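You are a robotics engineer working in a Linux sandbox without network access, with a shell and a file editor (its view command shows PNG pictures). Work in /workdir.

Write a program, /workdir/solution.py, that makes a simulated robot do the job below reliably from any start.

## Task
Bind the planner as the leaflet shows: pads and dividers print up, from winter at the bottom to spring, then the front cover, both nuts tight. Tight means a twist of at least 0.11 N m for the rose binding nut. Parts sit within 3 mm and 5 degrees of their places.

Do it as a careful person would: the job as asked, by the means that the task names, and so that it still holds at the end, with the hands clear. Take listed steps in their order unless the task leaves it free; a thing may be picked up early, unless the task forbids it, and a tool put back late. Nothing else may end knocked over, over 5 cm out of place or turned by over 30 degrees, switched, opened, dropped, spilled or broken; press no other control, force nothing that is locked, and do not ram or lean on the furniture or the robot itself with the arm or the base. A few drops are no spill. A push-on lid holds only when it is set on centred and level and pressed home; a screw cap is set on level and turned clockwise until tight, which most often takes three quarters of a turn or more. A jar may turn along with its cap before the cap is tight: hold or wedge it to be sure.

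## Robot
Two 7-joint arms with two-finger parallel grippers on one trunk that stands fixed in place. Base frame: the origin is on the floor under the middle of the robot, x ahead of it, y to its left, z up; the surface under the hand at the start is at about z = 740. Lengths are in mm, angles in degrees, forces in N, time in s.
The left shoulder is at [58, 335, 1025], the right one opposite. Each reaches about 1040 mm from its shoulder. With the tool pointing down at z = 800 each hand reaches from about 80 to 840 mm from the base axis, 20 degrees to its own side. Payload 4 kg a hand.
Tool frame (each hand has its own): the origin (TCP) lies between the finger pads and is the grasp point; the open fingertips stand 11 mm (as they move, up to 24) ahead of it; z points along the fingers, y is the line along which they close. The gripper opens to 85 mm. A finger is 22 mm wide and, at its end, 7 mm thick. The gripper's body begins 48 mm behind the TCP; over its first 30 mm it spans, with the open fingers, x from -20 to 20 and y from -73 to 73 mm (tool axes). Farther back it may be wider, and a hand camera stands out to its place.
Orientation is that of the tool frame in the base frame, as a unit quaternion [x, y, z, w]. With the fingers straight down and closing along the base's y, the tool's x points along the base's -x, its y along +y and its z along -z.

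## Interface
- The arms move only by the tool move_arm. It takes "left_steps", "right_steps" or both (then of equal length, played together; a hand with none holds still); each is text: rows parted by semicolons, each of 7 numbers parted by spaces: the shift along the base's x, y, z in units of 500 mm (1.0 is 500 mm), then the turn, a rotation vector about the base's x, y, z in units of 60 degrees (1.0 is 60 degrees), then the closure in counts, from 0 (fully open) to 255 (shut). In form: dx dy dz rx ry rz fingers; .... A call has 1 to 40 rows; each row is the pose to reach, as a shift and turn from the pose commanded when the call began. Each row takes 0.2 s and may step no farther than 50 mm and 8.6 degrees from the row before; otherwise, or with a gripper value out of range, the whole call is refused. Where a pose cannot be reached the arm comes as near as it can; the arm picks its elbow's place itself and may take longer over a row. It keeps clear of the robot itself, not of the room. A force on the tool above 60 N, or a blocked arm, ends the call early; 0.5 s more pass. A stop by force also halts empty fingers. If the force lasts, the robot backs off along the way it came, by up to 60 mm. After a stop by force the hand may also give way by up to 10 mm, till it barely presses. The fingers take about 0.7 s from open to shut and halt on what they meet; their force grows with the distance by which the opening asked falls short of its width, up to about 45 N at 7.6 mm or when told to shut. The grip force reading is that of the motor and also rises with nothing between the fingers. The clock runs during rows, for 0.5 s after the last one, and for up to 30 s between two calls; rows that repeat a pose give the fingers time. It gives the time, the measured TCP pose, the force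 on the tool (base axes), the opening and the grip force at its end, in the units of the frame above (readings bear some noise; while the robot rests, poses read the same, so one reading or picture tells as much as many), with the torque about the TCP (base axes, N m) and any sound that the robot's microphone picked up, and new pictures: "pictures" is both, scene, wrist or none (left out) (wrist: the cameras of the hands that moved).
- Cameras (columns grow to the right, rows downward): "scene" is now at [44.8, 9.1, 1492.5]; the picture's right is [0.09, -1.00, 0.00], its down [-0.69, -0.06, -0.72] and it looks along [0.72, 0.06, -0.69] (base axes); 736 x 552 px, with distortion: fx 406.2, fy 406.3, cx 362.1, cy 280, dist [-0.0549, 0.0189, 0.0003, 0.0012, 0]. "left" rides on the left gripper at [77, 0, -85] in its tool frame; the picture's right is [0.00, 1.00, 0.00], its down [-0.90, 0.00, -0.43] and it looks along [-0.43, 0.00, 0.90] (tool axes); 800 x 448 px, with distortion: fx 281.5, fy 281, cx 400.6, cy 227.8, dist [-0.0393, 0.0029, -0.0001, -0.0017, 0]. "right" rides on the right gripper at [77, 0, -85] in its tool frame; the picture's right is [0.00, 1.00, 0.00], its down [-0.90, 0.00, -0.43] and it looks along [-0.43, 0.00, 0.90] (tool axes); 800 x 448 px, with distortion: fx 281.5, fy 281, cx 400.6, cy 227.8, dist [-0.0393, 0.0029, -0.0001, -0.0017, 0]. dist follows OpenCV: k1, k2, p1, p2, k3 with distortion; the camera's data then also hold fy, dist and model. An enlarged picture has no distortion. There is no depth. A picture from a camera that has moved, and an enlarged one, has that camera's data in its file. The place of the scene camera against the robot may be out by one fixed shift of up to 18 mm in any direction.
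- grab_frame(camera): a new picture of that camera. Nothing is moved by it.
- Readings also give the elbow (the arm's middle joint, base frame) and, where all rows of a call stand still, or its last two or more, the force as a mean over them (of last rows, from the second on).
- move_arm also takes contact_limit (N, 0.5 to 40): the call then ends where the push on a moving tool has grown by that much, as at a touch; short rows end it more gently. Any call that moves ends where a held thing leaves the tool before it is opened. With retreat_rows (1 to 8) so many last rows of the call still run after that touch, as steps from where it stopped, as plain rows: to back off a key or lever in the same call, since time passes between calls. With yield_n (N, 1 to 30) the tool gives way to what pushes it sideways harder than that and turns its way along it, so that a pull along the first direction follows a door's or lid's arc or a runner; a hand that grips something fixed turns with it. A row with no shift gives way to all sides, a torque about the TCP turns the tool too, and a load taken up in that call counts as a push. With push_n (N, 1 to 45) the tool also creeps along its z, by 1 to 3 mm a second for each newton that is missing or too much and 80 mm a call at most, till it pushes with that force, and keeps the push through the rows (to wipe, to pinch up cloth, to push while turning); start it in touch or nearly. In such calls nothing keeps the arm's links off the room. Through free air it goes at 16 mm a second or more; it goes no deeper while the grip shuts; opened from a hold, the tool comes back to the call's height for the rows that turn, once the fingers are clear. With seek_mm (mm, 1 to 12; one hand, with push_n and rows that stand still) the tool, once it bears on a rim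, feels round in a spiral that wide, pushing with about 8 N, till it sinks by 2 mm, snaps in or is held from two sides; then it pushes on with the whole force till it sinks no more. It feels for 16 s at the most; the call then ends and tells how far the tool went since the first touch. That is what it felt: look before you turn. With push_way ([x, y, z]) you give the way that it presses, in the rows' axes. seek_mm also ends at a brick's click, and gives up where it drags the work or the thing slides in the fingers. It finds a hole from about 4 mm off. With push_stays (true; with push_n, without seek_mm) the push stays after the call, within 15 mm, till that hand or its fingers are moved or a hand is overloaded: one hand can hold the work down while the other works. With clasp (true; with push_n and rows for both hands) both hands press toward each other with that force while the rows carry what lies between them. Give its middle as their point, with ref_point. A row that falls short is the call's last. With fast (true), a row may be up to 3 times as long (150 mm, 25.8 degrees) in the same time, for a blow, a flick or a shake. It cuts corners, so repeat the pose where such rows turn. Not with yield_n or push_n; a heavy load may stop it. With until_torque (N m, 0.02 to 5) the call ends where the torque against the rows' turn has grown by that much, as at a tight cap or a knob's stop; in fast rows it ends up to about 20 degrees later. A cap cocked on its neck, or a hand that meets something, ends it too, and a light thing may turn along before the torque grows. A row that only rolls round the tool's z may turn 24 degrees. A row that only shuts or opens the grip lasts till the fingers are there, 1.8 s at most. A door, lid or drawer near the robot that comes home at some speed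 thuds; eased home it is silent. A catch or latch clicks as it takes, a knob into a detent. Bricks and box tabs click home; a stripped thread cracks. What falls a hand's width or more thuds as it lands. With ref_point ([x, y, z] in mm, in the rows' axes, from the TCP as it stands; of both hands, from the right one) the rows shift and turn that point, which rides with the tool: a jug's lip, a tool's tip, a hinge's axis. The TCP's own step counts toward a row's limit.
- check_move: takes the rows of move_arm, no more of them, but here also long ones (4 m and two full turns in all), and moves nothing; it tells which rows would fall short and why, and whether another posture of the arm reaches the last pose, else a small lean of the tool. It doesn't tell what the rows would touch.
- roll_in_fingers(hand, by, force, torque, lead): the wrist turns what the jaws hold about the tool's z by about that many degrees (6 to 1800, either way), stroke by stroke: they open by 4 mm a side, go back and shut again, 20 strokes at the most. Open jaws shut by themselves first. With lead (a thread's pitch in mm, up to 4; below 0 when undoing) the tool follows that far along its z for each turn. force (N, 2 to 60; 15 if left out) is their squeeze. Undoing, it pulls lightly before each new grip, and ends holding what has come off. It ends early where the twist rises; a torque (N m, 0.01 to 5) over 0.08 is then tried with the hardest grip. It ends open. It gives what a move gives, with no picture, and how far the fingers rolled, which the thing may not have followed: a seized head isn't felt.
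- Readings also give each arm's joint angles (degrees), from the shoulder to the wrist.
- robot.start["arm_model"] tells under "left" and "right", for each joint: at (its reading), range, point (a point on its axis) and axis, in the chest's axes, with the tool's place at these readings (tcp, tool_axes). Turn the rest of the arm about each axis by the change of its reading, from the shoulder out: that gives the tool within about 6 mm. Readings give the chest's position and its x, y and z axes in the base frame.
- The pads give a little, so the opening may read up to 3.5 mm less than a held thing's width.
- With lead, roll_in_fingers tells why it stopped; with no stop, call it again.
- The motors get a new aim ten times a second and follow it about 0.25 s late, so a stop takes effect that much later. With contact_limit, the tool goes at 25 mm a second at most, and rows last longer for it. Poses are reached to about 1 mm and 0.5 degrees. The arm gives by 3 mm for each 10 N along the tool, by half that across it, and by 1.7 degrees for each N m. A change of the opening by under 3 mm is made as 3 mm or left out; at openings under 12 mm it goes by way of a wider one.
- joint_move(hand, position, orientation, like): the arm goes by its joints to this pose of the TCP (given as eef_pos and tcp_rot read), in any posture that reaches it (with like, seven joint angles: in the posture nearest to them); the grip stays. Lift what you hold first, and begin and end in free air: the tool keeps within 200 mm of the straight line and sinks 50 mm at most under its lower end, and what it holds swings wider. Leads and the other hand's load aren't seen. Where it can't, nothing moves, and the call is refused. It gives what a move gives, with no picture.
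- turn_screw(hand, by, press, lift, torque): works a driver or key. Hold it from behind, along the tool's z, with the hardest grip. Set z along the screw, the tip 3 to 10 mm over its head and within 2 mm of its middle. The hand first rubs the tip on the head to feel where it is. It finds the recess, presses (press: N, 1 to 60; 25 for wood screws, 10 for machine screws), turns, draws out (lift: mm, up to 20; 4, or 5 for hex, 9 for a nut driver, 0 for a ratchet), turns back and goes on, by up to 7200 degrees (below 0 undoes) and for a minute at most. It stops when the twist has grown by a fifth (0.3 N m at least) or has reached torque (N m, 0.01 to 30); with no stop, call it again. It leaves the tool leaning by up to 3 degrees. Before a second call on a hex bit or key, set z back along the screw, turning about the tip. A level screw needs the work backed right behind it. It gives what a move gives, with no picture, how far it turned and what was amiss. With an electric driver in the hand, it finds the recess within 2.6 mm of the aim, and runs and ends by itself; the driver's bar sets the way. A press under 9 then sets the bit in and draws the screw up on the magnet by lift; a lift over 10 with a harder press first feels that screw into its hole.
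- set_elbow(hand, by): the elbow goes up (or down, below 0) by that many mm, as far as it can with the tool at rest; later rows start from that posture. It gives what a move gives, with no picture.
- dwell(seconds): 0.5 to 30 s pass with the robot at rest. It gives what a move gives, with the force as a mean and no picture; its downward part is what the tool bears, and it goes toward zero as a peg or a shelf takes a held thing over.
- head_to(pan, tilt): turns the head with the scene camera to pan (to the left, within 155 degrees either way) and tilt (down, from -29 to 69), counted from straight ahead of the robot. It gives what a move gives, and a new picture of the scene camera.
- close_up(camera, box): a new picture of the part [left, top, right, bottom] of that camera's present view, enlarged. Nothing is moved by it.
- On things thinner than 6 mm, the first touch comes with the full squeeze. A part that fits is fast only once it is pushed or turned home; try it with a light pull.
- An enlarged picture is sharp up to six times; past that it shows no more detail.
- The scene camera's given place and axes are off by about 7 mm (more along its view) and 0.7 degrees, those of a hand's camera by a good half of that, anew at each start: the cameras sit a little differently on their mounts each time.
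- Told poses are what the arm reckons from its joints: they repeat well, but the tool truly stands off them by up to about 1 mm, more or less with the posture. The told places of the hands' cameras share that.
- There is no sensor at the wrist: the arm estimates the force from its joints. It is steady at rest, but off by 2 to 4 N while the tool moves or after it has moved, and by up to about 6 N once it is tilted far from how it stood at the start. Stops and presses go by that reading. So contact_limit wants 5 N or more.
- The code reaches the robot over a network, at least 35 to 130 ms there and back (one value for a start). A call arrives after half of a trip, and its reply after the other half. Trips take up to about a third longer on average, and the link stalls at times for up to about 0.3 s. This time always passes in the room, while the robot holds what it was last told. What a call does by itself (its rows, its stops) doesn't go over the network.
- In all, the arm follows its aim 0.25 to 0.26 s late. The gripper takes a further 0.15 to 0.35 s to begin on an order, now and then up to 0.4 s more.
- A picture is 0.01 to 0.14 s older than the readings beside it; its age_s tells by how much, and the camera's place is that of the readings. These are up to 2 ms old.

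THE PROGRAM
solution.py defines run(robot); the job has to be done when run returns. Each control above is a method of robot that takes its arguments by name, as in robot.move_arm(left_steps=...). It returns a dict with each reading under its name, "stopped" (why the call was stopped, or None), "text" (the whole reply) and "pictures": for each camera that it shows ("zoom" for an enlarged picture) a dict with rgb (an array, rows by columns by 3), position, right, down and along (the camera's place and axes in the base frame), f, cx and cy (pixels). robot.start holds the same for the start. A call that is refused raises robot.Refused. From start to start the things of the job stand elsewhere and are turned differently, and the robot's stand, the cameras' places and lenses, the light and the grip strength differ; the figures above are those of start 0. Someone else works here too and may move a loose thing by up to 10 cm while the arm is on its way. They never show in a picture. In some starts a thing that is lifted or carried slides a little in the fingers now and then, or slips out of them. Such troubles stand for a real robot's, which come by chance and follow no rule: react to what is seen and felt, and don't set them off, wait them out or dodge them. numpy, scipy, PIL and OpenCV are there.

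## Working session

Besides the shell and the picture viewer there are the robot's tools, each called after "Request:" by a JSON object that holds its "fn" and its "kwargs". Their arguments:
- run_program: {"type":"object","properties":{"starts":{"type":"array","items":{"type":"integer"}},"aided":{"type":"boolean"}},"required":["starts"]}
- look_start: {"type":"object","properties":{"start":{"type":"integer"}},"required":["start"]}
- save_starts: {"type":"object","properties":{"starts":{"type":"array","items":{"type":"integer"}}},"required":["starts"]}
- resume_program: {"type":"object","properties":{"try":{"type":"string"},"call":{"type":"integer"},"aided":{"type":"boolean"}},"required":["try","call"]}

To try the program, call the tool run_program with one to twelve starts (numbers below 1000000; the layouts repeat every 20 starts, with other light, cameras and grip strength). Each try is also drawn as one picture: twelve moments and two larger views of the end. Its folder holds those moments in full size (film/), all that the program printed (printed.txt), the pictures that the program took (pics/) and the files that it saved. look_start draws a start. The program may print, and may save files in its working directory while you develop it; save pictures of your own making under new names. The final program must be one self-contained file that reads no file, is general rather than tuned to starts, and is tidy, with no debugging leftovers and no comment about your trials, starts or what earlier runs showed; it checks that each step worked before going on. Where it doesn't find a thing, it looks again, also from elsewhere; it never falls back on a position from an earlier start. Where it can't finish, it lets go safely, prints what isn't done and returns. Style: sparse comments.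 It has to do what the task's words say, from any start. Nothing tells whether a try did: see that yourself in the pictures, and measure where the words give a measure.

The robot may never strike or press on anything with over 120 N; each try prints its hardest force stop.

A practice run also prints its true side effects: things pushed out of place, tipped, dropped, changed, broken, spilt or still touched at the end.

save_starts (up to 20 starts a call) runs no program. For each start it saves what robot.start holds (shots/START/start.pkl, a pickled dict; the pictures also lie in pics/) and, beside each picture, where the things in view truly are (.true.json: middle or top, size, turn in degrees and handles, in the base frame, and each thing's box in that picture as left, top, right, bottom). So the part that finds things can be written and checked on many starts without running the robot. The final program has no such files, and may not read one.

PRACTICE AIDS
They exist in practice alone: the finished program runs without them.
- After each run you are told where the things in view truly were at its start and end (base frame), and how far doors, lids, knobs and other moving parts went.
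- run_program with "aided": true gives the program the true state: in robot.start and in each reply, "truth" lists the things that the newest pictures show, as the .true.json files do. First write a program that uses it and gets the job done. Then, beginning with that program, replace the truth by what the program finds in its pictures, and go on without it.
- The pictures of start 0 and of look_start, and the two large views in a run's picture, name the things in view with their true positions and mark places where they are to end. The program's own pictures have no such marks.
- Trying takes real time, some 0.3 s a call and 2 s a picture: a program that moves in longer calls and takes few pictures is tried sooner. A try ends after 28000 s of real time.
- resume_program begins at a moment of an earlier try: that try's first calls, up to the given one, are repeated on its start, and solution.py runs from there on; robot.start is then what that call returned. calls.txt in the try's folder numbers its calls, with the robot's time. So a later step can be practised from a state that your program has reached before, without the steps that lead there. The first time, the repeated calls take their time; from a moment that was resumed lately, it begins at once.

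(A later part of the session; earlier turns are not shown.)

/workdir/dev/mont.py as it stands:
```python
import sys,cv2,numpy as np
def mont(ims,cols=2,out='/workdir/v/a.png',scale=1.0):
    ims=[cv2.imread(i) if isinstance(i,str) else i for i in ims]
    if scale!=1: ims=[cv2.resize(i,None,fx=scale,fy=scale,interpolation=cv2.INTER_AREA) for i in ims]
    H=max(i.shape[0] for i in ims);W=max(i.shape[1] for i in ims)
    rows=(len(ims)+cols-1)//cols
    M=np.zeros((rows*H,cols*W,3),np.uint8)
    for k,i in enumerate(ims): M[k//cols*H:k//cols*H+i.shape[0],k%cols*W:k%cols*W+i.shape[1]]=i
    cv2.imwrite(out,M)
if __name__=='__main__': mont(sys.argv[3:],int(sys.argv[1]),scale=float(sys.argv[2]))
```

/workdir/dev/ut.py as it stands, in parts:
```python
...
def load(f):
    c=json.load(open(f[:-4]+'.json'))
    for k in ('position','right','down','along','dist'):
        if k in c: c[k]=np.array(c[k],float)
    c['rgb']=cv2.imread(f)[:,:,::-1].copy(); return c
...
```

```bash
cd /workdir/runs; tail -14 008_start1/calls.txt; echo; tail -14 008_start5/calls.txt; grep -A3 "yellow page pad lean" 008_start1/printed.txt | cut -c1-300;  grep -E "^pull|^down" 008_start1/printed.txt | tail -4 | cut -c1-200; sed -n '/^beside/,/^9 t0/p' 008_start1/printed.txt | cut -c1-140 | head -18; cd 008_start1; python3 /workdir/dev/mont.py 3 0.6 k082_nuts.png k083_nutpre.png k084_nutprez.png k085_nuthand.png k086_nutend.png $(ls pics/*right.png | tail -2)  k029_lift.png k028_pre.png
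```

```text
435 736.3 s move_arm
436 737.7 s move_arm
437 737.8 s close_up
438 740.1 s move_arm
439 741.1 s move_arm
440 742.3 s move_arm
441 743.8 s move_arm
442 745.9 s move_arm
443 746.9 s move_arm
444 747.0 s close_up
445 748.6 s move_arm
446 750.2 s move_arm
447 751.8 s move_arm
448 751.9 s grab_frame

34 85.7 s close_up
35 85.8 s close_up
36 88.0 s joint_move
37 89.7 s move_arm
38 92.1 s move_arm
39 93.5 s move_arm
40 94.9 s move_arm
41 96.6 s move_arm
42 98.0 s move_arm
43 103.3 s move_arm
44 104.9 s move_arm
45 106.6 s move_arm
46 108.8 s move_arm
47 109.0 s close_up
yellow page pad lean 0 t=252.5 r p [ 734.7 -279.4  855.1] q [  0.  62. -14.  40.  12.  79.  26.] F [ 0.3  0.1 -0.4] T [0.11 0.03 0.15] w 5.3 18.8 
lift t=255.3 r p [ 676.7 -319.3  989.1] q [ -5.  47. -15.  47.  11.  87.  29.] F [ 0.9  0.  -2.5] T [0.16 0.13 0.27] w 4.8 18.9 
hover t=260.3 r p [ 671.1 -181.8  972.9] q [-32.  43. -58. 117. -30. -27.   1.] F [ 1.   3.8 -0.1] T [-0.21 -0.12 -0.04] w 4.8 19.1 STOP:stopped in row 1 (right hand): the arm was blocked (upper arm on something outside); the commanded pose is now the measured one
watch t=262.5 l p [773.3  19.5 934.5] q [ 28.  54.  -2.  48.  18.  54. -36.] F [0.2 2.7 0.9] T [-0.34 -0.07 -0.31] w 85.2 0.1 
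down t=421.9 l p [700.2  19.6 830.1] q [ 17.  78. -40.  99. -26. -94. -52.] F [ 0.3 -2.5  2.4] T [0.03 0.31 0.21] w 2.9 17.0 
down t=453.3 l p [802.1  57.1 842.5] q [ 34.  66.  12.  42.  18.  55. -63.] F [0.1 0.2 4.9] T [-0.14  0.33 -0.07] w 22.3 21.1 
pull t=457.4 l p [803.7  63.4 842.9] q [ -3.  73. -50.  40.  24.  56.  48.] F [ 0.1 -3.   1.5] T [-0.09 -0.11  0.05] w 22.1 20.3 
down t=751.8 r p [804.7 -24.6 842.9] q [  1.  78. -66.  32.  42.  63.  43.] F [-0.4 -0.6  3.6] T [ 0.01 -0.01  0.39] w 0.0 10.8 
beside t=449.1 l p [782.   48.1 849.5] q [ 36.  63.  13.  47.  19.  53. -65.] F [ 0.9 -0.4  2.1] T [-0.2   0.14 -0.04] w 22.3 21.0 
[{'name': 'rose binding nut', 'centre': [787.0, 51.0, 828.0], 'size': [23.0, 23.0, 12.0], 'yaw': -49.0, 'tilt': 3, 'foot_top_z': [821.0, 835
down t=453.3 l p [802.1  57.1 842.5] q [ 34.  66.  12.  42.  18.  55. -63.] F [0.1 0.2 4.9] T [-0.14  0.33 -0.07] w 22.3 21.1 
    nut [([806.0, 60.0, 821.0], -51.0, 0)]
0 t0 -0.07 [(0.06, -0.03)] [-0.6 -2.7  4.2]
pull t=457.4 l p [803.7  63.4 842.9] q [ -3.  73. -50.  40.  24.  56.  48.] F [ 0.1 -3.   1.5] T [-0.09 -0.11  0.05] w 22.1 20.3 
    nut [([806.0, 60.0, 821.0], -141.0, 0)]
1 t0 0.0 [(0.07, 0.07)] [-1.4 -2.5  0.9]
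2 t0 0.02 [(0.0, 0.06)] [ 0.7 -4.1  1.3]
3 t0 -0.08 [(0.16, -0.06)] [ 1.6 -2.8  0.8]
4 t0 -0.11 [(0.07, 0.08)] [-0.2 -4.2  1.3]
5 t0 0.01 [(0.07, -0.05)] [ 0.1 -3.8  2. ]
6 t0 -0.02 [(0.02, 0.14)] [ 0.1 -3.7  2.1]
7 t0 0.0 [(0.16, -0.07)] [-0.2 -4.7  1.7]
8 t0 -0.06 [(-0.02, 0.12)] [-1.5 -2.5  1. ]
9 t0 0.03 [(-0.06, 0.11)] [-0.1 -3.3  3.2]
beside t=746.9 r p [796.4 -44.2 849.8] q [ -3.  77. -67.  38.  43.  62.  42.] F [-0.5  0.6  2.5] T [-0.2  -0.13  0.22] w 0.0 14.8 
[{'name': 'rose binding nut', 'centre': [806.0, 60.0, 815.0], 'size': [23.0, 23.0, 12.0], 'yaw': -60.0, 'tilt': 0, 'foot_top_z': [809.0, 821
```

View /workdir/v/a.png

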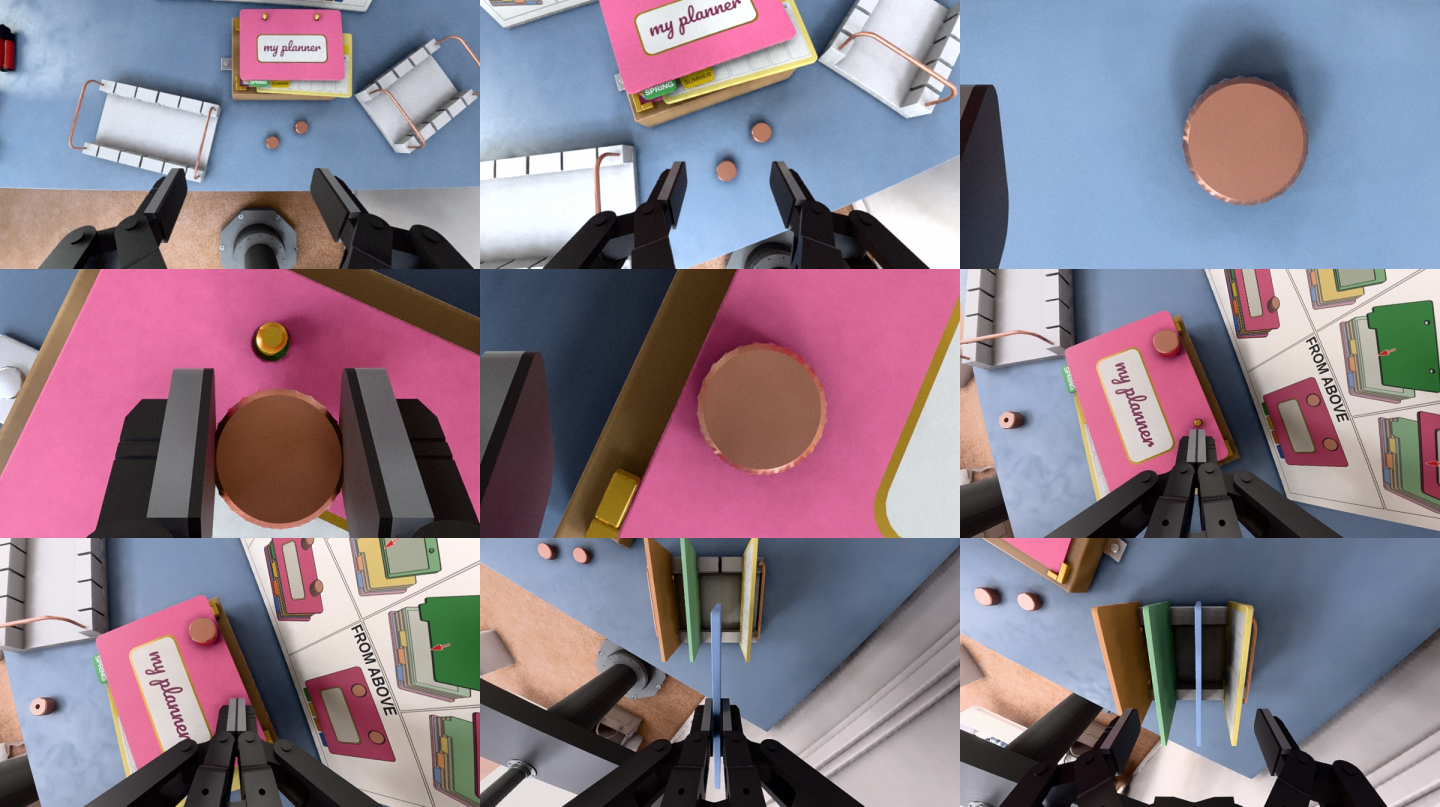

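```bash
cd /workdir; ls; ls dev runs; cat dev/base.py; cat dev/kin.py; cat dev/ut.py; cat dev/mont.py
```

```text
dev
pics
runs
shots
solution.py
start0
v
dev:
base.py
e1.py
e2.py
e3.py
e4.py
e5.py
e6.py
kin.py
mont.py
ut.py

runs:
002_start0
003_start2
004_start4
005_start2
006_start2
007_start2
008_start0
008_start1
008_start3
008_start5
import numpy as np, cv2, pickle
from scipy.spatial.transform import Rotation as Rot
np.set_printoptions(precision=2,suppress=True,linewidth=200)
X,Y,Z=np.eye(3)
def unit(v):
    v=np.asarray(v,float); return v/np.linalg.norm(v)
def turn(axis,deg): return Rot.from_rotvec(unit(axis)*np.radians(deg)).as_matrix()
def frame(z,y):
    z=unit(z);y=np.asarray(y,float);y=unit(y-z*(y@z)); return np.c_[np.cross(y,z),y,z]
def counts(w): return int(np.clip(round(255*(1-w/85.)),0,255))
class Arm:
    def __init__(s,robot,name,shared):
        s.robot,s.name,s.sh=robot,name,shared; s.side=1 if name=='left' else -1; s.grip=0
    def read(s,k): return np.array(s.sh['r'][s.name+'_'+k],float)
    @property
    def p(s): return s.read('eef_pos')
    @property
    def R(s): return Rot.from_quat(s.read('tcp_rot')).as_matrix()
    def note(s,r):
        s.sh['r']=r; return r
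    def rows(s,rows,**kw):
        t=';'.join(' '.join('%.6f'%v for v in np.r_[np.array(d)/500,np.array(w)/60])+' %d'%g for d,w,g in rows)
        return s.note(s.robot.move_arm(**{s.name+'_steps':t},**kw))
    def shift(s,d=(0,0,0),w=(0,0,0),step=40,astep=8,**kw):
        d=np.array(d,float);w=np.array(w,float)
        n=int(max(1,np.ceil(np.linalg.norm(d)/step),np.ceil(np.linalg.norm(w)/astep)))
        return s.rows([(d*i/n,w*i/n,s.grip) for i in range(1,n+1)],**kw)
    def goto(s,p,R=None,**kw):
        w=(0,0,0) if R is None else Rot.from_matrix(R@s.R.T).as_rotvec(degrees=True)
        return s.shift(np.array(p)-s.p,w,**kw)
    def fingers(s,g,n=1):
        s.grip=g; return s.rows([((0,0,0),(0,0,0),g)]*n)
    def jm(s,p,R,like=None):
        kw={} if like is None else dict(like=[float(v) for v in like])
        return s.note(s.robot.joint_move(hand=s.name,position=[float(v) for v in p],orientation=Rot.from_matrix(R).as_quat().tolist(),**kw))
    def say(s,tag=''):
        r=s.sh['r']
        print(tag,'t=%.1f'%r['clock'],s.name[0],'p',s.p,'q',s.read('joint angles').round(0),'F',s.read('wrist_force'),'T',s.read('ft_torque'),'w',s.read('gripper_width'),s.read('finger_force'),'STOP:'+str(r['stopped']) if r['stopped'] else '')
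def project(c,P):
    d=np.asarray(P,float)-c['position']; z=d@c['along']; x=d@c['right']/z; y=d@c['down']/z
    if c.get('dist') is not None:
        k1,k2,p1,p2,k3=c['dist']; r=x*x+y*y; g=1+r*(k1+r*(k2+r*k3))
        x,y=x*g+2*p1*x*y+p2*(r+2*x*x),y*g+p1*(r+2*y*y)+2*p2*x*y
    return np.stack([c['cx']+c['f']*x,c['cy']+c.get('fy',c['f'])*y],-1)
def zoom_at(robot,name,cam,P,half):
    P=np.array(P,float); u,v=project(cam,P); h=half*cam['f']/((P-cam['position'])@cam['along'])
    H,W=cam['rgb'].shape[:2]
    return robot.close_up(camera=name,box=[float(max(0,u-h)),float(max(0,v-h*H/W)),float(min(W,u+h)),float(min(H,v+h*H/W))])['pictures']['zoom']
def find(truth,name):
    if isinstance(truth,dict): truth=truth['things']
    return [t for t in truth if t['name']==name]
import numpy as np, pickle
from scipy.spatial.transform import Rotation as Rot
class Kin:
    def __init__(s,m,chest=np.array([0,0,1025.])):
        s.at=np.array(m['at']); s.ax=np.array(m['axis']); s.ax/=np.linalg.norm(s.ax,axis=1)[:,None]
        s.pt=np.array(m['point'])+chest; s.rng=np.array(m['range']); s.tcp=np.array(m['tcp'])+chest
        s.R0=Rot.from_matrix(np.array(m['tool_axes']).T).as_matrix()
    def fk(s,q):
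        R=np.eye(3); t=np.zeros(3); A=[];P=[]
        for a,p,d in zip(s.ax,s.pt,np.radians(q-s.at)):
            A.append(R@a); P.append(R@p+t)
            Q=Rot.from_rotvec(a*d).as_matrix()
            t=R@(p-Q@p)+t; R=R@Q
        return R@s.tcp+t,R@s.R0,np.array(A),np.array(P)
    def ik(s,p,R,q0,it=100):
        q=np.array(q0,float)
        for i in range(it):
            x,Q,A,P=s.fk(q)
            e=np.r_[(p-x)/300,Rot.from_matrix(R@Q.T).as_rotvec()]
            if np.abs(e).max()<1e-4: break
            J=np.vstack([np.cross(A,x-P).T/300,A.T])
            d=J.T@np.linalg.solve(J@J.T+1e-3*np.eye(6),e)
            d*=min(1,0.3/np.abs(d).max())
            q=np.clip(q+np.degrees(d),s.rng[:,0],s.rng[:,1])
        return q,np.abs(e).max()
def frame(z,y):
    z=np.array(z,float);z/=np.linalg.norm(z);y=np.array(y,float);y-=z*(y@z);y/=np.linalg.norm(y)
    return np.c_[np.cross(y,z),y,z]
if __name__=='__main__':
    np.set_printoptions(precision=0,suppress=True,linewidth=200)
    d=pickle.load(open('../shots/0/start.pkl','rb'))
    rng=np.random.default_rng(0)
    for h,sg in (('right',-1),('left',1)):
        k=Kin(d['arm_model'][h])
        for nm,p,R in [('place camout',[715,20,815],frame([1,0,-.14],[0,0,sg])),('place camin',[715,20,815],frame([1,0,-.14],[0,0,-sg])),
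                       ('grasp away',[700,sg*250,850],frame([0,0,-1],[0,-1,0])),('post vertical',[806,sg*60,825],frame([0,0,-1],[0,-1,0]))]:
            print(h,nm)
            S=[]
            for i in range(40):
                q,e=k.ik(np.array(p,float),R,np.clip(k.at+rng.normal(0,60,7),k.rng[:,0],k.rng[:,1]))
                if e<1e-3 and q[1]>0 : S.append((q,k.fk(q)[3][3]))
            S.sort(key=lambda a:a[1][1])
            for q,el in S[::max(1,len(S)//7)]: print('   ',q,el)
import json,cv2,numpy as np,glob,os
from base import *
from mont import mont
def load(f):
    c=json.load(open(f[:-4]+'.json'))
    for k in ('position','right','down','along','dist'):
        if k in c: c[k]=np.array(c[k],float)
    c['rgb']=cv2.imread(f)[:,:,::-1].copy(); return c
def rect(c,o,a,b,na,nb,s):
    A,B=np.meshgrid(np.arange(na)*s,np.arange(nb)*s)
    uv=project(c,o+A[...,None]*a+B[...,None]*b).astype(np.float32)
    return cv2.remap(c['rgb'],uv[...,0],uv[...,1],cv2.INTER_LINEAR)
def grid(im,s,step,o=(0,0)):
    im=im.copy()
    for k in range(0,int(im.shape[1]*s)+1,step):
        cv2.line(im,(int(k/s),0),(int(k/s),im.shape[0]),(0,255,0),1); cv2.putText(im,str(k+o[0]),(int(k/s)+2,12),0,.4,(255,0,0),1)
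    for k in range(0,int(im.shape[0]*s)+1,step):
        cv2.line(im,(0,int(k/s)),(im.shape[1],int(k/s)),(0,255,0),1); cv2.putText(im,str(k+o[1]),(2,int(k/s)+12),0,.4,(255,0,0),1)
    return im
import sys,cv2,numpy as np
def mont(ims,cols=2,out='/workdir/v/a.png',scale=1.0):
    ims=[cv2.imread(i) if isinstance(i,str) else i for i in ims]
    if scale!=1: ims=[cv2.resize(i,None,fx=scale,fy=scale,interpolation=cv2.INTER_AREA) for i in ims]
    H=max(i.shape[0] for i in ims);W=max(i.shape[1] for i in ims)
    rows=(len(ims)+cols-1)//cols
    M=np.zeros((rows*H,cols*W,3),np.uint8)
    for k,i in enumerate(ims): M[k//cols*H:k//cols*H+i.shape[0],k%cols*W:k%cols*W+i.shape[1]]=i
    cv2.imwrite(out,M)
if __name__=='__main__': mont(sys.argv[3:],int(sys.argv[1]),scale=float(sys.argv[2]))
```

```bash
cd /workdir; cat dev/e6.py
```

```text
ORDER=['blue page pad','blue tab divider','orange page pad','orange tab divider','yellow page pad','yellow tab divider','green page pad','green tab divider','planner front cover']
away=frame(-Z,-Y)
LIKE=[7,45,0,70,0,70,-7]
CAM=np.array([77,0,-85.])
def wrist_dist(arm,p,R): return np.linalg.norm(p-309.5*R[:,2]-np.array([58,335*arm.side,1025]))
def lean(t,az=0): return turn(Z,az)@turn(Y,-t)@away
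def run(robot):
    sh={'r':robot.start}; L=Arm(robot,'left',sh); Rr=Arm(robot,'right',sh)
    T={}; N=[]; LOG=[]
    def upd(r):
        for t in r.get('truth') or []:
            if 'nut' in t['name']: continue
            T[t['name']]=t
        return r
    def keep(tag,A,c,**kw):
        c=dict(c); cv2.imwrite('k%03d_%s.png'%(len(LOG),tag),c.pop('rgb')[...,::-1]); LOG.append(dict(tag=tag,hand=A.name,cam=c,p=A.p,R=A.R,truth=dict(T),**kw)); pickle.dump(LOG,open('log.pkl','wb'))
    def view(tag,A,c,R):
        r=upd(A.goto(np.array(c)-R@CAM,R,pictures='wrist')); cam=r['pictures'][A.name]; keep(tag,A,cam,nuts=find(r['truth'],'rose binding nut')); A.say(tag); return cam
    def home(A): A.jm([600,A.side*260,1010],away,LIKE)
    upd(robot.start)
    home(L); home(Rr)
    for A in (L,Rr):
        for y in ((420,280,140) if A is L else (-380,-240,-100)): view('survey',A,[610,y,1120],lean(28))
        home(A)
    jig=np.array(T['planner back cover']['centre']); posts=np.array([jig[0]+41.5,jig[1],817.]); jc=np.array([jig[0],jig[1],778.])
    def watch(B,tag): return view(tag,B,[800,jig[1],1045],lean(28))
    for A in (L,Rr):
        s=A.side
        for tilt,az,dist in ((55,-15*s,290),(35,-75*s,270),(12,-20*s,270),(35,35*s,280)):
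            R=lean(tilt,az); d=R@np.array([-np.sin(np.radians(17)),0,np.cos(np.radians(17))])
            cam=view('cal',A,jc-d*dist,R); keep('calz',A,zoom_at(robot,A.name,cam,jc,150))
        home(A)
        cam=watch(A,'watch0'); keep('watch0z',A,zoom_at(robot,A.name,cam,posts-20*X,105)); keep('watch0zz',A,zoom_at(robot,A.name,cam,posts,55))
        home(A)
    top=778
    for name in ORDER:
        A,B=(Rr,L) if 'pad' in name else (L,Rr)
        for k in range(3):
            t=T[name]; c=np.array(t['centre']); yaw=(t['yaw']+90)%180-90; th=t['size'][2]
            e=turn(Z,yaw)@X; n=turn(Z,yaw)@Y*-A.side
            hole=np.array([c[0],c[1],759+(4 if 'cover' in name else 0)]); edge=861 if 'cover' in name else 853
            for ln in range(0,20):
                Rg=lean(ln,yaw)
                pg=np.array([c[0],c[1],edge])-Rg[:,2]*3
                if wrist_dist(A,pg+48*Z,Rg)<712: break
            A.grip=0
            r=upd(A.goto(pg+48*Z,Rg,pictures='wrist')); keep('pre',A,r['pictures'][A.name],name=name)
            if np.linalg.norm(np.array(T[name]['centre'])-c)<1.5: break
            print('MOVED',name,c,T[name])
        A.fingers(counts(24))
        A.goto(pg,Rg,step=15); A.fingers(255); A.say(name+' lean %d'%ln)
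        S=frame(n,-Z)
        hR=A.R.T@S; hp=A.R.T@(hole-A.p)
        A.shift([0,0,35],step=10)
        r=A.shift(-e*70+Z*100,pictures='wrist'); upd(r); A.say('lift'); keep('lift',A,r['pictures'][A.name],name=name)
        al=9
        Sw=turn(Y,al)@frame(Z,X); Rp=Sw@hR.T
        tcp=lambda z: np.array([posts[0],posts[1],z])-Rp@hp
        A.goto([660,jig[1]+A.side*110,960],Rp)
        A.goto(tcp(880),Rp)
        A.goto(tcp(817+th/2+6),Rp); A.say('hover')
        cam=watch(B,'watch')
        t=T[name]; print('   ',t)
        keep('hover',B,zoom_at(robot,B.name,cam,posts-20*X,105),name=name,holes=A.p+A.R@hp,S=A.R@hR)
        if A.read('gripper_width')<1: print('LOST'); return
        off=np.array([jig[0]-(7 if 'tab' in name else 0)+.6,jig[1]])-np.array(t['centre'][:2]); dy=-90-t['yaw']
        if np.abs(off).max()>1.2 or abs(dy)>.5:
            print('FIX',off,dy); A.shift([off[0],off[1],0],[0,0,dy],ref_point=(np.array(t['centre'])-A.p).tolist()); hp=A.R.T@(posts+Z*(th/2+6)-A.p); Rp=A.R
        zf=max(top+6+th/2,797)
        A.goto(tcp(zf),Rp,step=3); A.say('down')
        keep('down',B,zoom_at(robot,B.name,cam,posts-20*X,105),name=name,holes=A.p+A.R@hp,S=A.R@hR)
        A.fingers(counts(th+9))
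        A.shift(-Sw[:,1]*45,step=8); A.say('out')
        upd(robot.grab_frame(camera=B.name)); print('   ',T[name])
        keep('after',B,zoom_at(robot,B.name,cam,posts-20*X,105),name=name)
        B.goto([600,B.side*260,1010],away)
        A.shift([0,0,60]); A.goto([660,jig[1]+A.side*110,960]); A.grip=0; A.goto([600,A.side*260,1010],away); home(A); A.say('back')
        top+=th
    th=32
    def pose(p,az):
        R=lean(th,az)
        corner=np.array(p)+turn(Z,az)@X*-2+Z*1.5
        return corner+11*R[:,0]-23.7*R[:,2],R
    for A in (L,Rr):
        post=posts+Y*40*A.side
        view('nuts',A,[610,jig[1]+A.side*70,1060],lean(28))
        for k in range(3):
            ns=[t['centre'] for t in find(sh['r']['truth'],'rose binding nut') if t['centre'][2]<760]
            nut=np.array(max(ns,key=lambda c:c[1]*A.side) if k==0 else min(ns,key=lambda c:np.linalg.norm(np.array(c)-nut))); nut[2]=740
            p,R=pose(nut,-20*A.side); A.grip=counts(60)
            r=A.goto(p+70*Z,R,pictures='wrist'); keep('nutpre',A,r['pictures'][A.name],nuts=find(r['truth'],'rose binding nut'))
            if min(np.linalg.norm(np.array(t['centre'][:2])-nut[:2]) for t in find(r['truth'],'rose binding nut'))<1.5: break
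            print('NUT MOVED')
        keep('nutprez',A,zoom_at(robot,A.name,r['pictures'][A.name],nut+12*Z,45),nut=nut)
        A.grip=counts(40); A.goto(p+20*Z,R); A.goto(p,R,step=10); A.fingers(255); A.say('grip')
        A.shift([0,0,130])
        az0=np.degrees(np.arctan2(post[1]-335*A.side,post[0]-58))
        p,R=pose(post,az0+45); f=turn(Z,az0+45)@X
        A.goto(p+50*Z-22*f,R); r=A.goto(p+5*Z-22*f,R,pictures='wrist'); A.say('beside'); cam=r['pictures'][A.name]
        print([t for t in r['truth'] if 'nut' in t['name']])
        keep('nuthand',A,zoom_at(robot,A.name,cam,post-14*f+Z*8,45),nuts=find(r['truth'],'rose binding nut'),post=post)
        A.goto(p+4*Z,R); A.goto(p+3*Z,R); A.shift([0,0,-7],step=1.5); A.say('down')
        def nutinfo():
            r=robot.grab_frame(camera=A.name); t=[t for t in r['truth'] if 'nut' in t['name'] and np.linalg.norm(np.array(t['centre'])-post)<20]
            print('    nut',[(a['centre'],a['yaw'],a['tilt']) for a in t]); return t[0]['yaw'] if t else None
        yaw=nutinfo(); slips=0
        if yaw is None: return
        for k in range(32):
            t0=A.read('ft_torque'); log=[]
            if k<20:
                r=A.shift(w=[0,0,-90],astep=8.5,ref_point=(post-A.p).tolist(),**({'until_torque':0.3} if A is Rr else {})); log=[(A.read('ft_torque')[2].item(),round(float(A.read('ft_torque')@A.R[:,2]),2))]
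                if r['stopped']: print(r['stopped'])
            else:
                for j in range(6):
                    r=A.shift(w=[0,0,-15],astep=7.5,ref_point=(post-A.p).tolist(),**({'until_torque':0.3} if A is Rr else {}))
                    log.append((A.read('ft_torque')[2].item(),round(float(A.read('ft_torque')@A.R[:,2]),2)))
                    if r['stopped']: print(r['stopped'])
                    for key in r:
                        if 'sound' in key or 'heard' in key or 'micro' in key: print(key,r[key])
            print(k,'t0',t0[2],log,A.read('wrist_force'))
            if k==0:
                A.shift([0,0,3],step=1); A.say('pull'); A.shift([0,0,-3],step=1)
            if k>=19 or k==0:
                y2=nutinfo()
                if k>19 and (y2 is None or abs((yaw-y2)%360-90)>15): slips+=1
                yaw=y2
                if slips>=3: break
            A.fingers(counts(32))
            A.shift(w=[0,0,90],astep=8.5,ref_point=(post-A.p).tolist())
            p,R=pose([post[0],post[1],max(809.5,815-.25*(k+1))],az0+45); A.goto(p,R); A.fingers(255)
        A.fingers(counts(60)); r=A.shift([0,0,40],pictures='wrist'); keep('nutend',A,zoom_at(robot,A.name,r['pictures'][A.name],post,45)); A.shift([-40,0,60]); home(A)
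    keep('end',A,zoom_at(robot,'scene',robot.start['pictures']['scene'],posts,110))
```

View /workdir/start0/pics/000_scene.png

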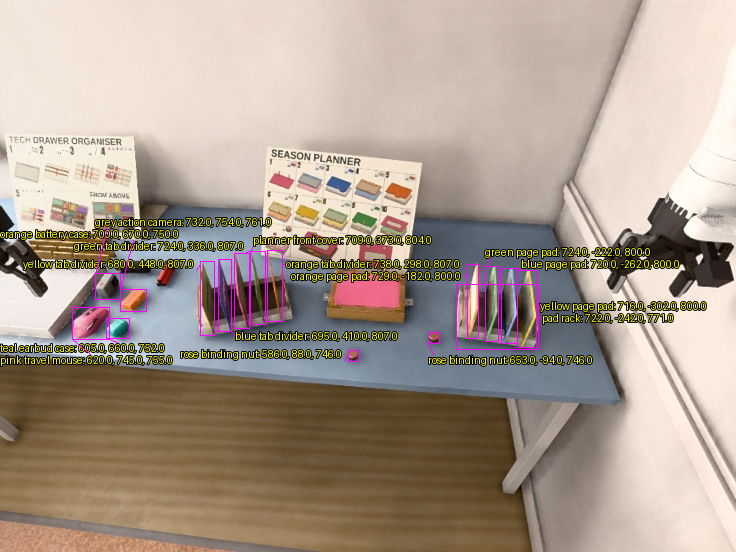

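```bash
cd /workdir; ls runs/008_start3 | tr '\n' ' '; echo; python3 - <<'E'
import json,glob,pickle
for s in range(20):
    T={}
    N=[]
    for f in glob.glob(f'shots/{s}/pics/*.true.json'):
        d=json.load(open(f))
        d=d['things'] if isinstance(d,dict) else d
        for t in d:
            if 'nut' in t['name']:
                if t['centre'] not in N: N.append(t['centre'])
            else: T[t['name']]=t
    g=lambda n:(T[n]['centre'][:2],T[n].get('yaw')) if n in T else None
    print(s,g('planner back cover'),[ (n,g(n)) for n in T if 'rack' in n],[n[:2] for n in N])
print(list(T))
d=pickle.load(open('shots/0/start.pkl','rb')); print(d.keys()); print({k:(v if k!='rgb' else v.shape) for k,v in d['pictures']['scene'].items()})
E
```

```text
calls.txt film film.png k000_survey.png k001_survey.png k002_survey.png k003_survey.png k004_survey.png k005_survey.png k006_cal.png k007_calz.png k008_cal.png k009_calz.png k010_cal.png k011_calz.png k012_cal.png k013_calz.png k014_watch0.png k015_watch0z.png k016_watch0zz.png k017_cal.png k018_calz.png k019_cal.png k020_calz.png k021_cal.png k022_calz.png k023_cal.png k024_calz.png k025_watch0.png k026_watch0z.png k027_watch0zz.png k028_pre.png k029_lift.png k030_watch.png k031_hover.png k032_down.png k033_after.png k034_pre.png k035_lift.png k036_watch.png k037_hover.png k038_down.png k039_after.png k040_pre.png k041_lift.png k042_watch.png k043_hover.png k044_down.png k045_after.png k046_pre.png k047_lift.png k048_watch.png k049_hover.png k050_down.png k051_after.png k052_pre.png k053_lift.png k054_watch.png k055_hover.png k056_down.png k057_after.png k058_pre.png k059_lift.png k060_watch.png k061_hover.png k062_down.png k063_after.png k064_pre.png k065_lift.png k066_watch.png k067_hover.png k068_down.png k069_after.png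 k070_pre.png k071_lift.png k072_watch.png k073_hover.png k074_down.png k075_after.png k076_pre.png k077_lift.png k078_watch.png k079_hover.png k080_down.png k081_after.png k082_nuts.png k083_nutpre.png k084_nutprez.png k085_nuthand.png log.pkl pics printed.txt solution.py 
0 None [('pad rack', ([722.0, -242.0], -96.0))] [[586.0, 88.0], [653.0, -94.0]]
1 ([765.0, 20.0], -90.0) [('pad rack', ([701.0, -230.0], -55.0)), ('tab rack', ([644.0, 267.0], -107.0))] [[615.0, 42.0], [642.0, -12.0]]
2 ([765.0, 20.0], -90.0) [('pad rack', ([710.0, -236.0], -95.0))] [[595.0, 23.0], [600.0, -112.0]]
3 None [('pad rack', ([732.0, -257.0], -114.0))] [[720.0, 42.0], [682.0, -13.0]]
4 ([765.0, 20.0], -90.0) [('tab rack', ([669.0, 261.0], -79.0))] [[561.0, 70.0], [567.0, -71.0]]
5 None [('pad rack', ([677.0, -208.0], -54.0))] [[566.0, 74.0], [588.0, 6.0]]
6 None [('pad rack', ([722.0, -331.0], -114.0))] [[705.0, 102.0], [613.0, -51.0]]
7 None [] [[641.0, 66.0], [733.0, -157.0]]
8 None [('pad rack', ([686.0, -236.0], -59.0))] [[579.0, 71.0], [669.0, -6.0]]
9 ([765.0, 70.0], -90.0) [('pad rack', ([691.0, -182.0], -89.0)), ('tab rack', ([696.0, 379.0], -117.0))] [[622.0, 117.0], [617.0, 13.0]]
10 None [] [[696.0, 19.0], [688.0, -107.0]]
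11 None [('pad rack', ([699.0, -287.0], -90.0))] [[699.0, 66.0], [675.0, -93.0]]
12 None [('pad rack', ([758.0, -261.0], -93.0))] [[600.0, 141.0], [619.0, -149.0]]
13 None [('pad rack', ([719.0, -260.0], -61.0))] [[660.0, -43.0], [619.0, 30.0]]
14 None [('pad rack', ([717.0, -181.0], -124.0))] [[640.0, 144.0], [614.0, 71.0]]
15 None [('pad rack', ([681.0, -274.0], -111.0))] [[642.0, 91.0], [584.0, 41.0]]
16 ([765.0, -80.0], -90.0) [('tab rack', ([712.0, 217.0], -117.0)), ('pad rack', ([753.0, -348.0], -117.0))] [[658.0, -64.0], [622.0, -19.0]]
17 None [] [[671.0, 70.0], [598.0, -9.0]]
18 ([765.0, 20.0], -90.0) [('tab rack', ([696.0, 290.0], -66.0))] [[622.0, 83.0], [598.0, -10.0]]
19 None [('pad rack', ([722.0, -167.0], -77.0)), ('tab rack', ([736.0, 373.0], -102.0))] [[733.0, 142.0], [622.0, 10.0]]
['blue page pad', 'blue tab divider', 'orange page pad', 'orange tab divider', 'yellow page pad', 'yellow tab divider', 'green page pad', 'green tab divider', 'planner front cover', 'pad rack', 'tab rack']
dict_keys(['stopped', 'text', 'clock', 'left_eef_pos', 'left_tcp_rot', 'left_wrist_force', 'left_ft_torque', 'left_gripper_width', 'left_finger_force', 'left_joint angles', 'left_elbow', 'right_eef_pos', 'right_tcp_rot', 'right_wrist_force', 'right_ft_torque', 'right_gripper_width', 'right_finger_force', 'right_joint angles', 'right_elbow', 'chest position', 'chest axes', 'head pan, tilt', 'pictures', 'arm_model'])
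{'position': array([  44.8,    9.1, 1492.5]), 'right': array([ 0.0899, -0.996 ,  0.    ]), 'down': array([-0.6891, -0.0622, -0.722 ]), 'along': array([ 0.7191,  0.0649, -0.6919]), 'f': 406.2, 'cx': 362.1, 'cy': 280.0, 'fy': 406.3, 'dist': array([-0.0549,  0.0189,  0.0003,  0.0012,  0.    ]), 'model': 'radial', 'age_s': 0.03, 'rgb': (552, 736, 3)}
```

```bash
cd /workdir/dev; R=../runs/008_start3; python3 mont.py 2 1 $R/k00[0-5]_survey.png
```

```text
(no output)
```

View /workdir/v/a.png

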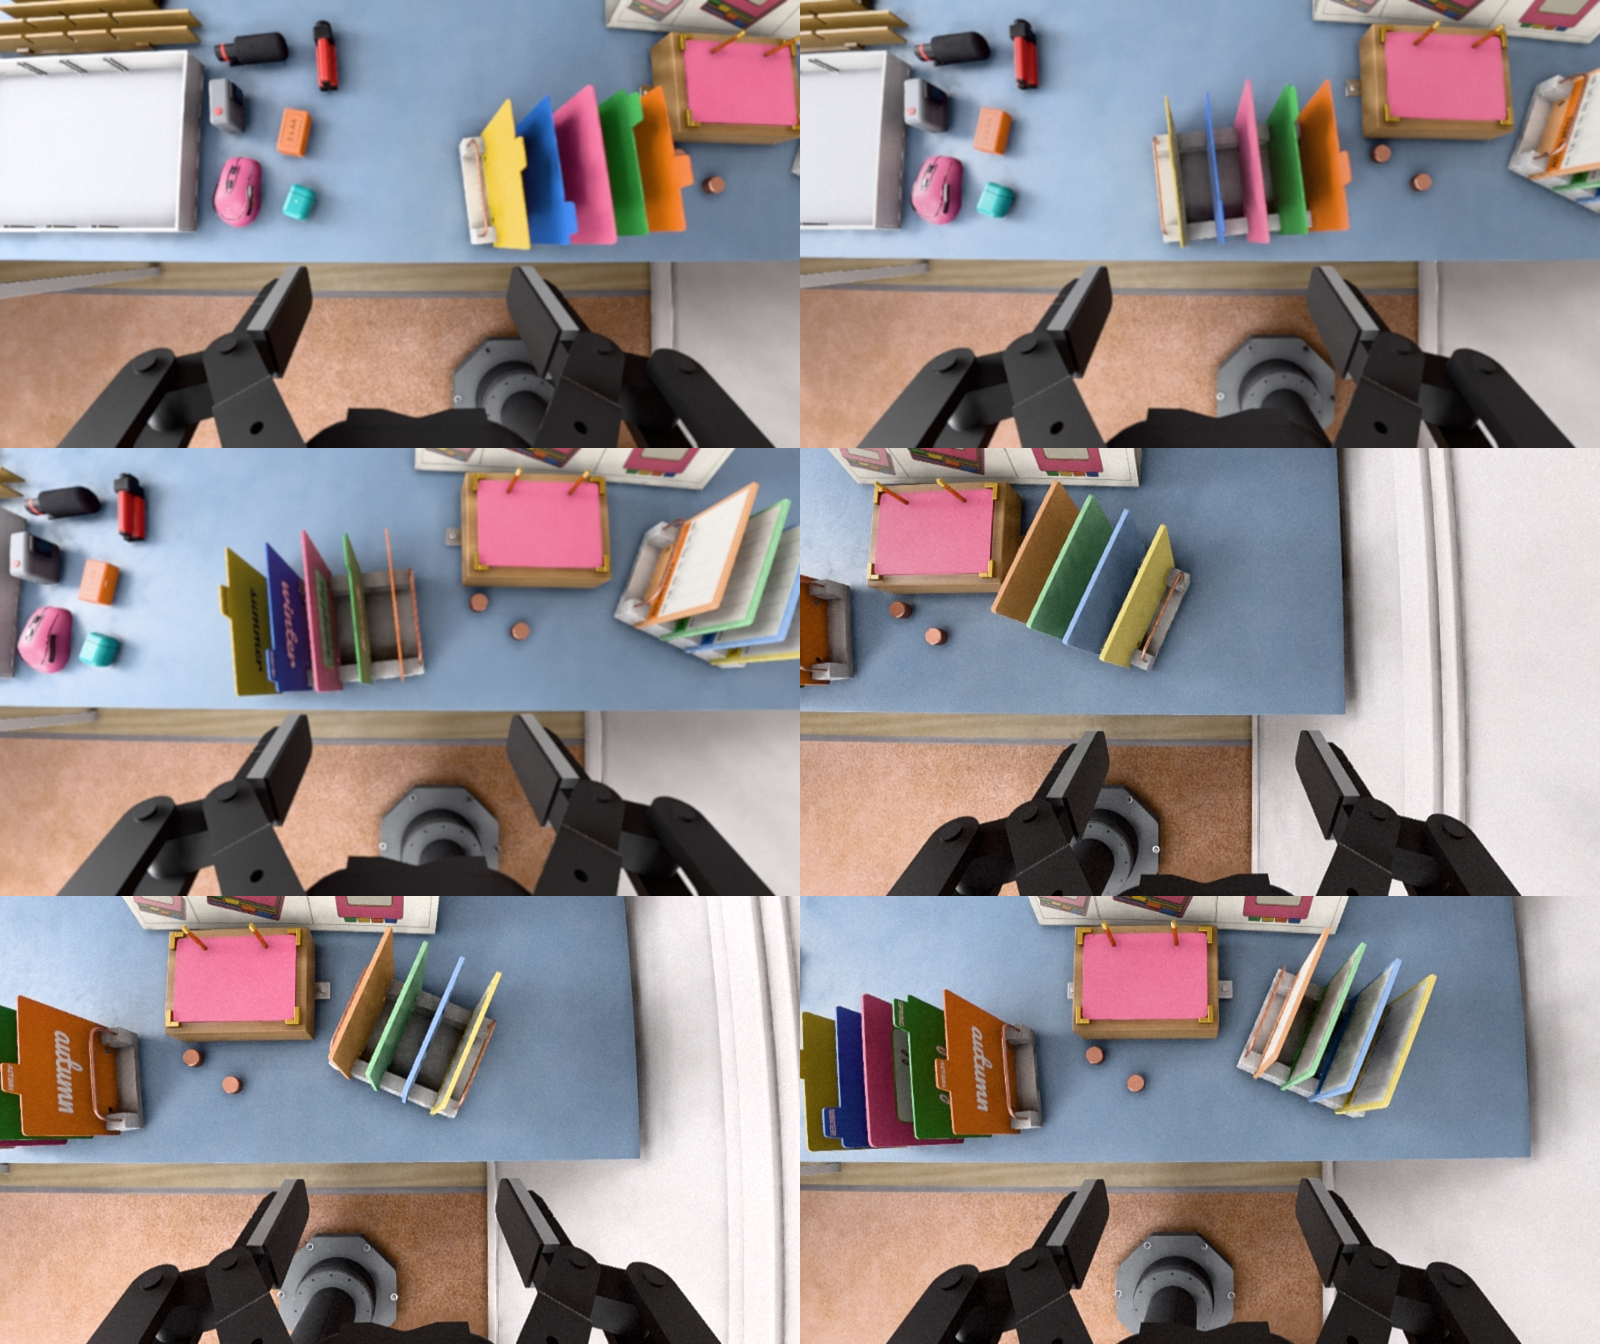

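```bash
cd /workdir/dev; R=../runs/008_start3; python3 mont.py 2 1 $R/k028_pre.png $R/k029_lift.png $R/k034_pre.png $R/k035_lift.png $R/k030_watch.png $R/k031_hover.png; cp ../v/a.png ../v/b.png;  python3 mont.py 2 1 $R/k037_hover.png $R/k038_down.png $R/k039_after.png $R/k079_hover.png $R/k081_after.png $R/k015_watch0z.png
```

```text
(no output)
```

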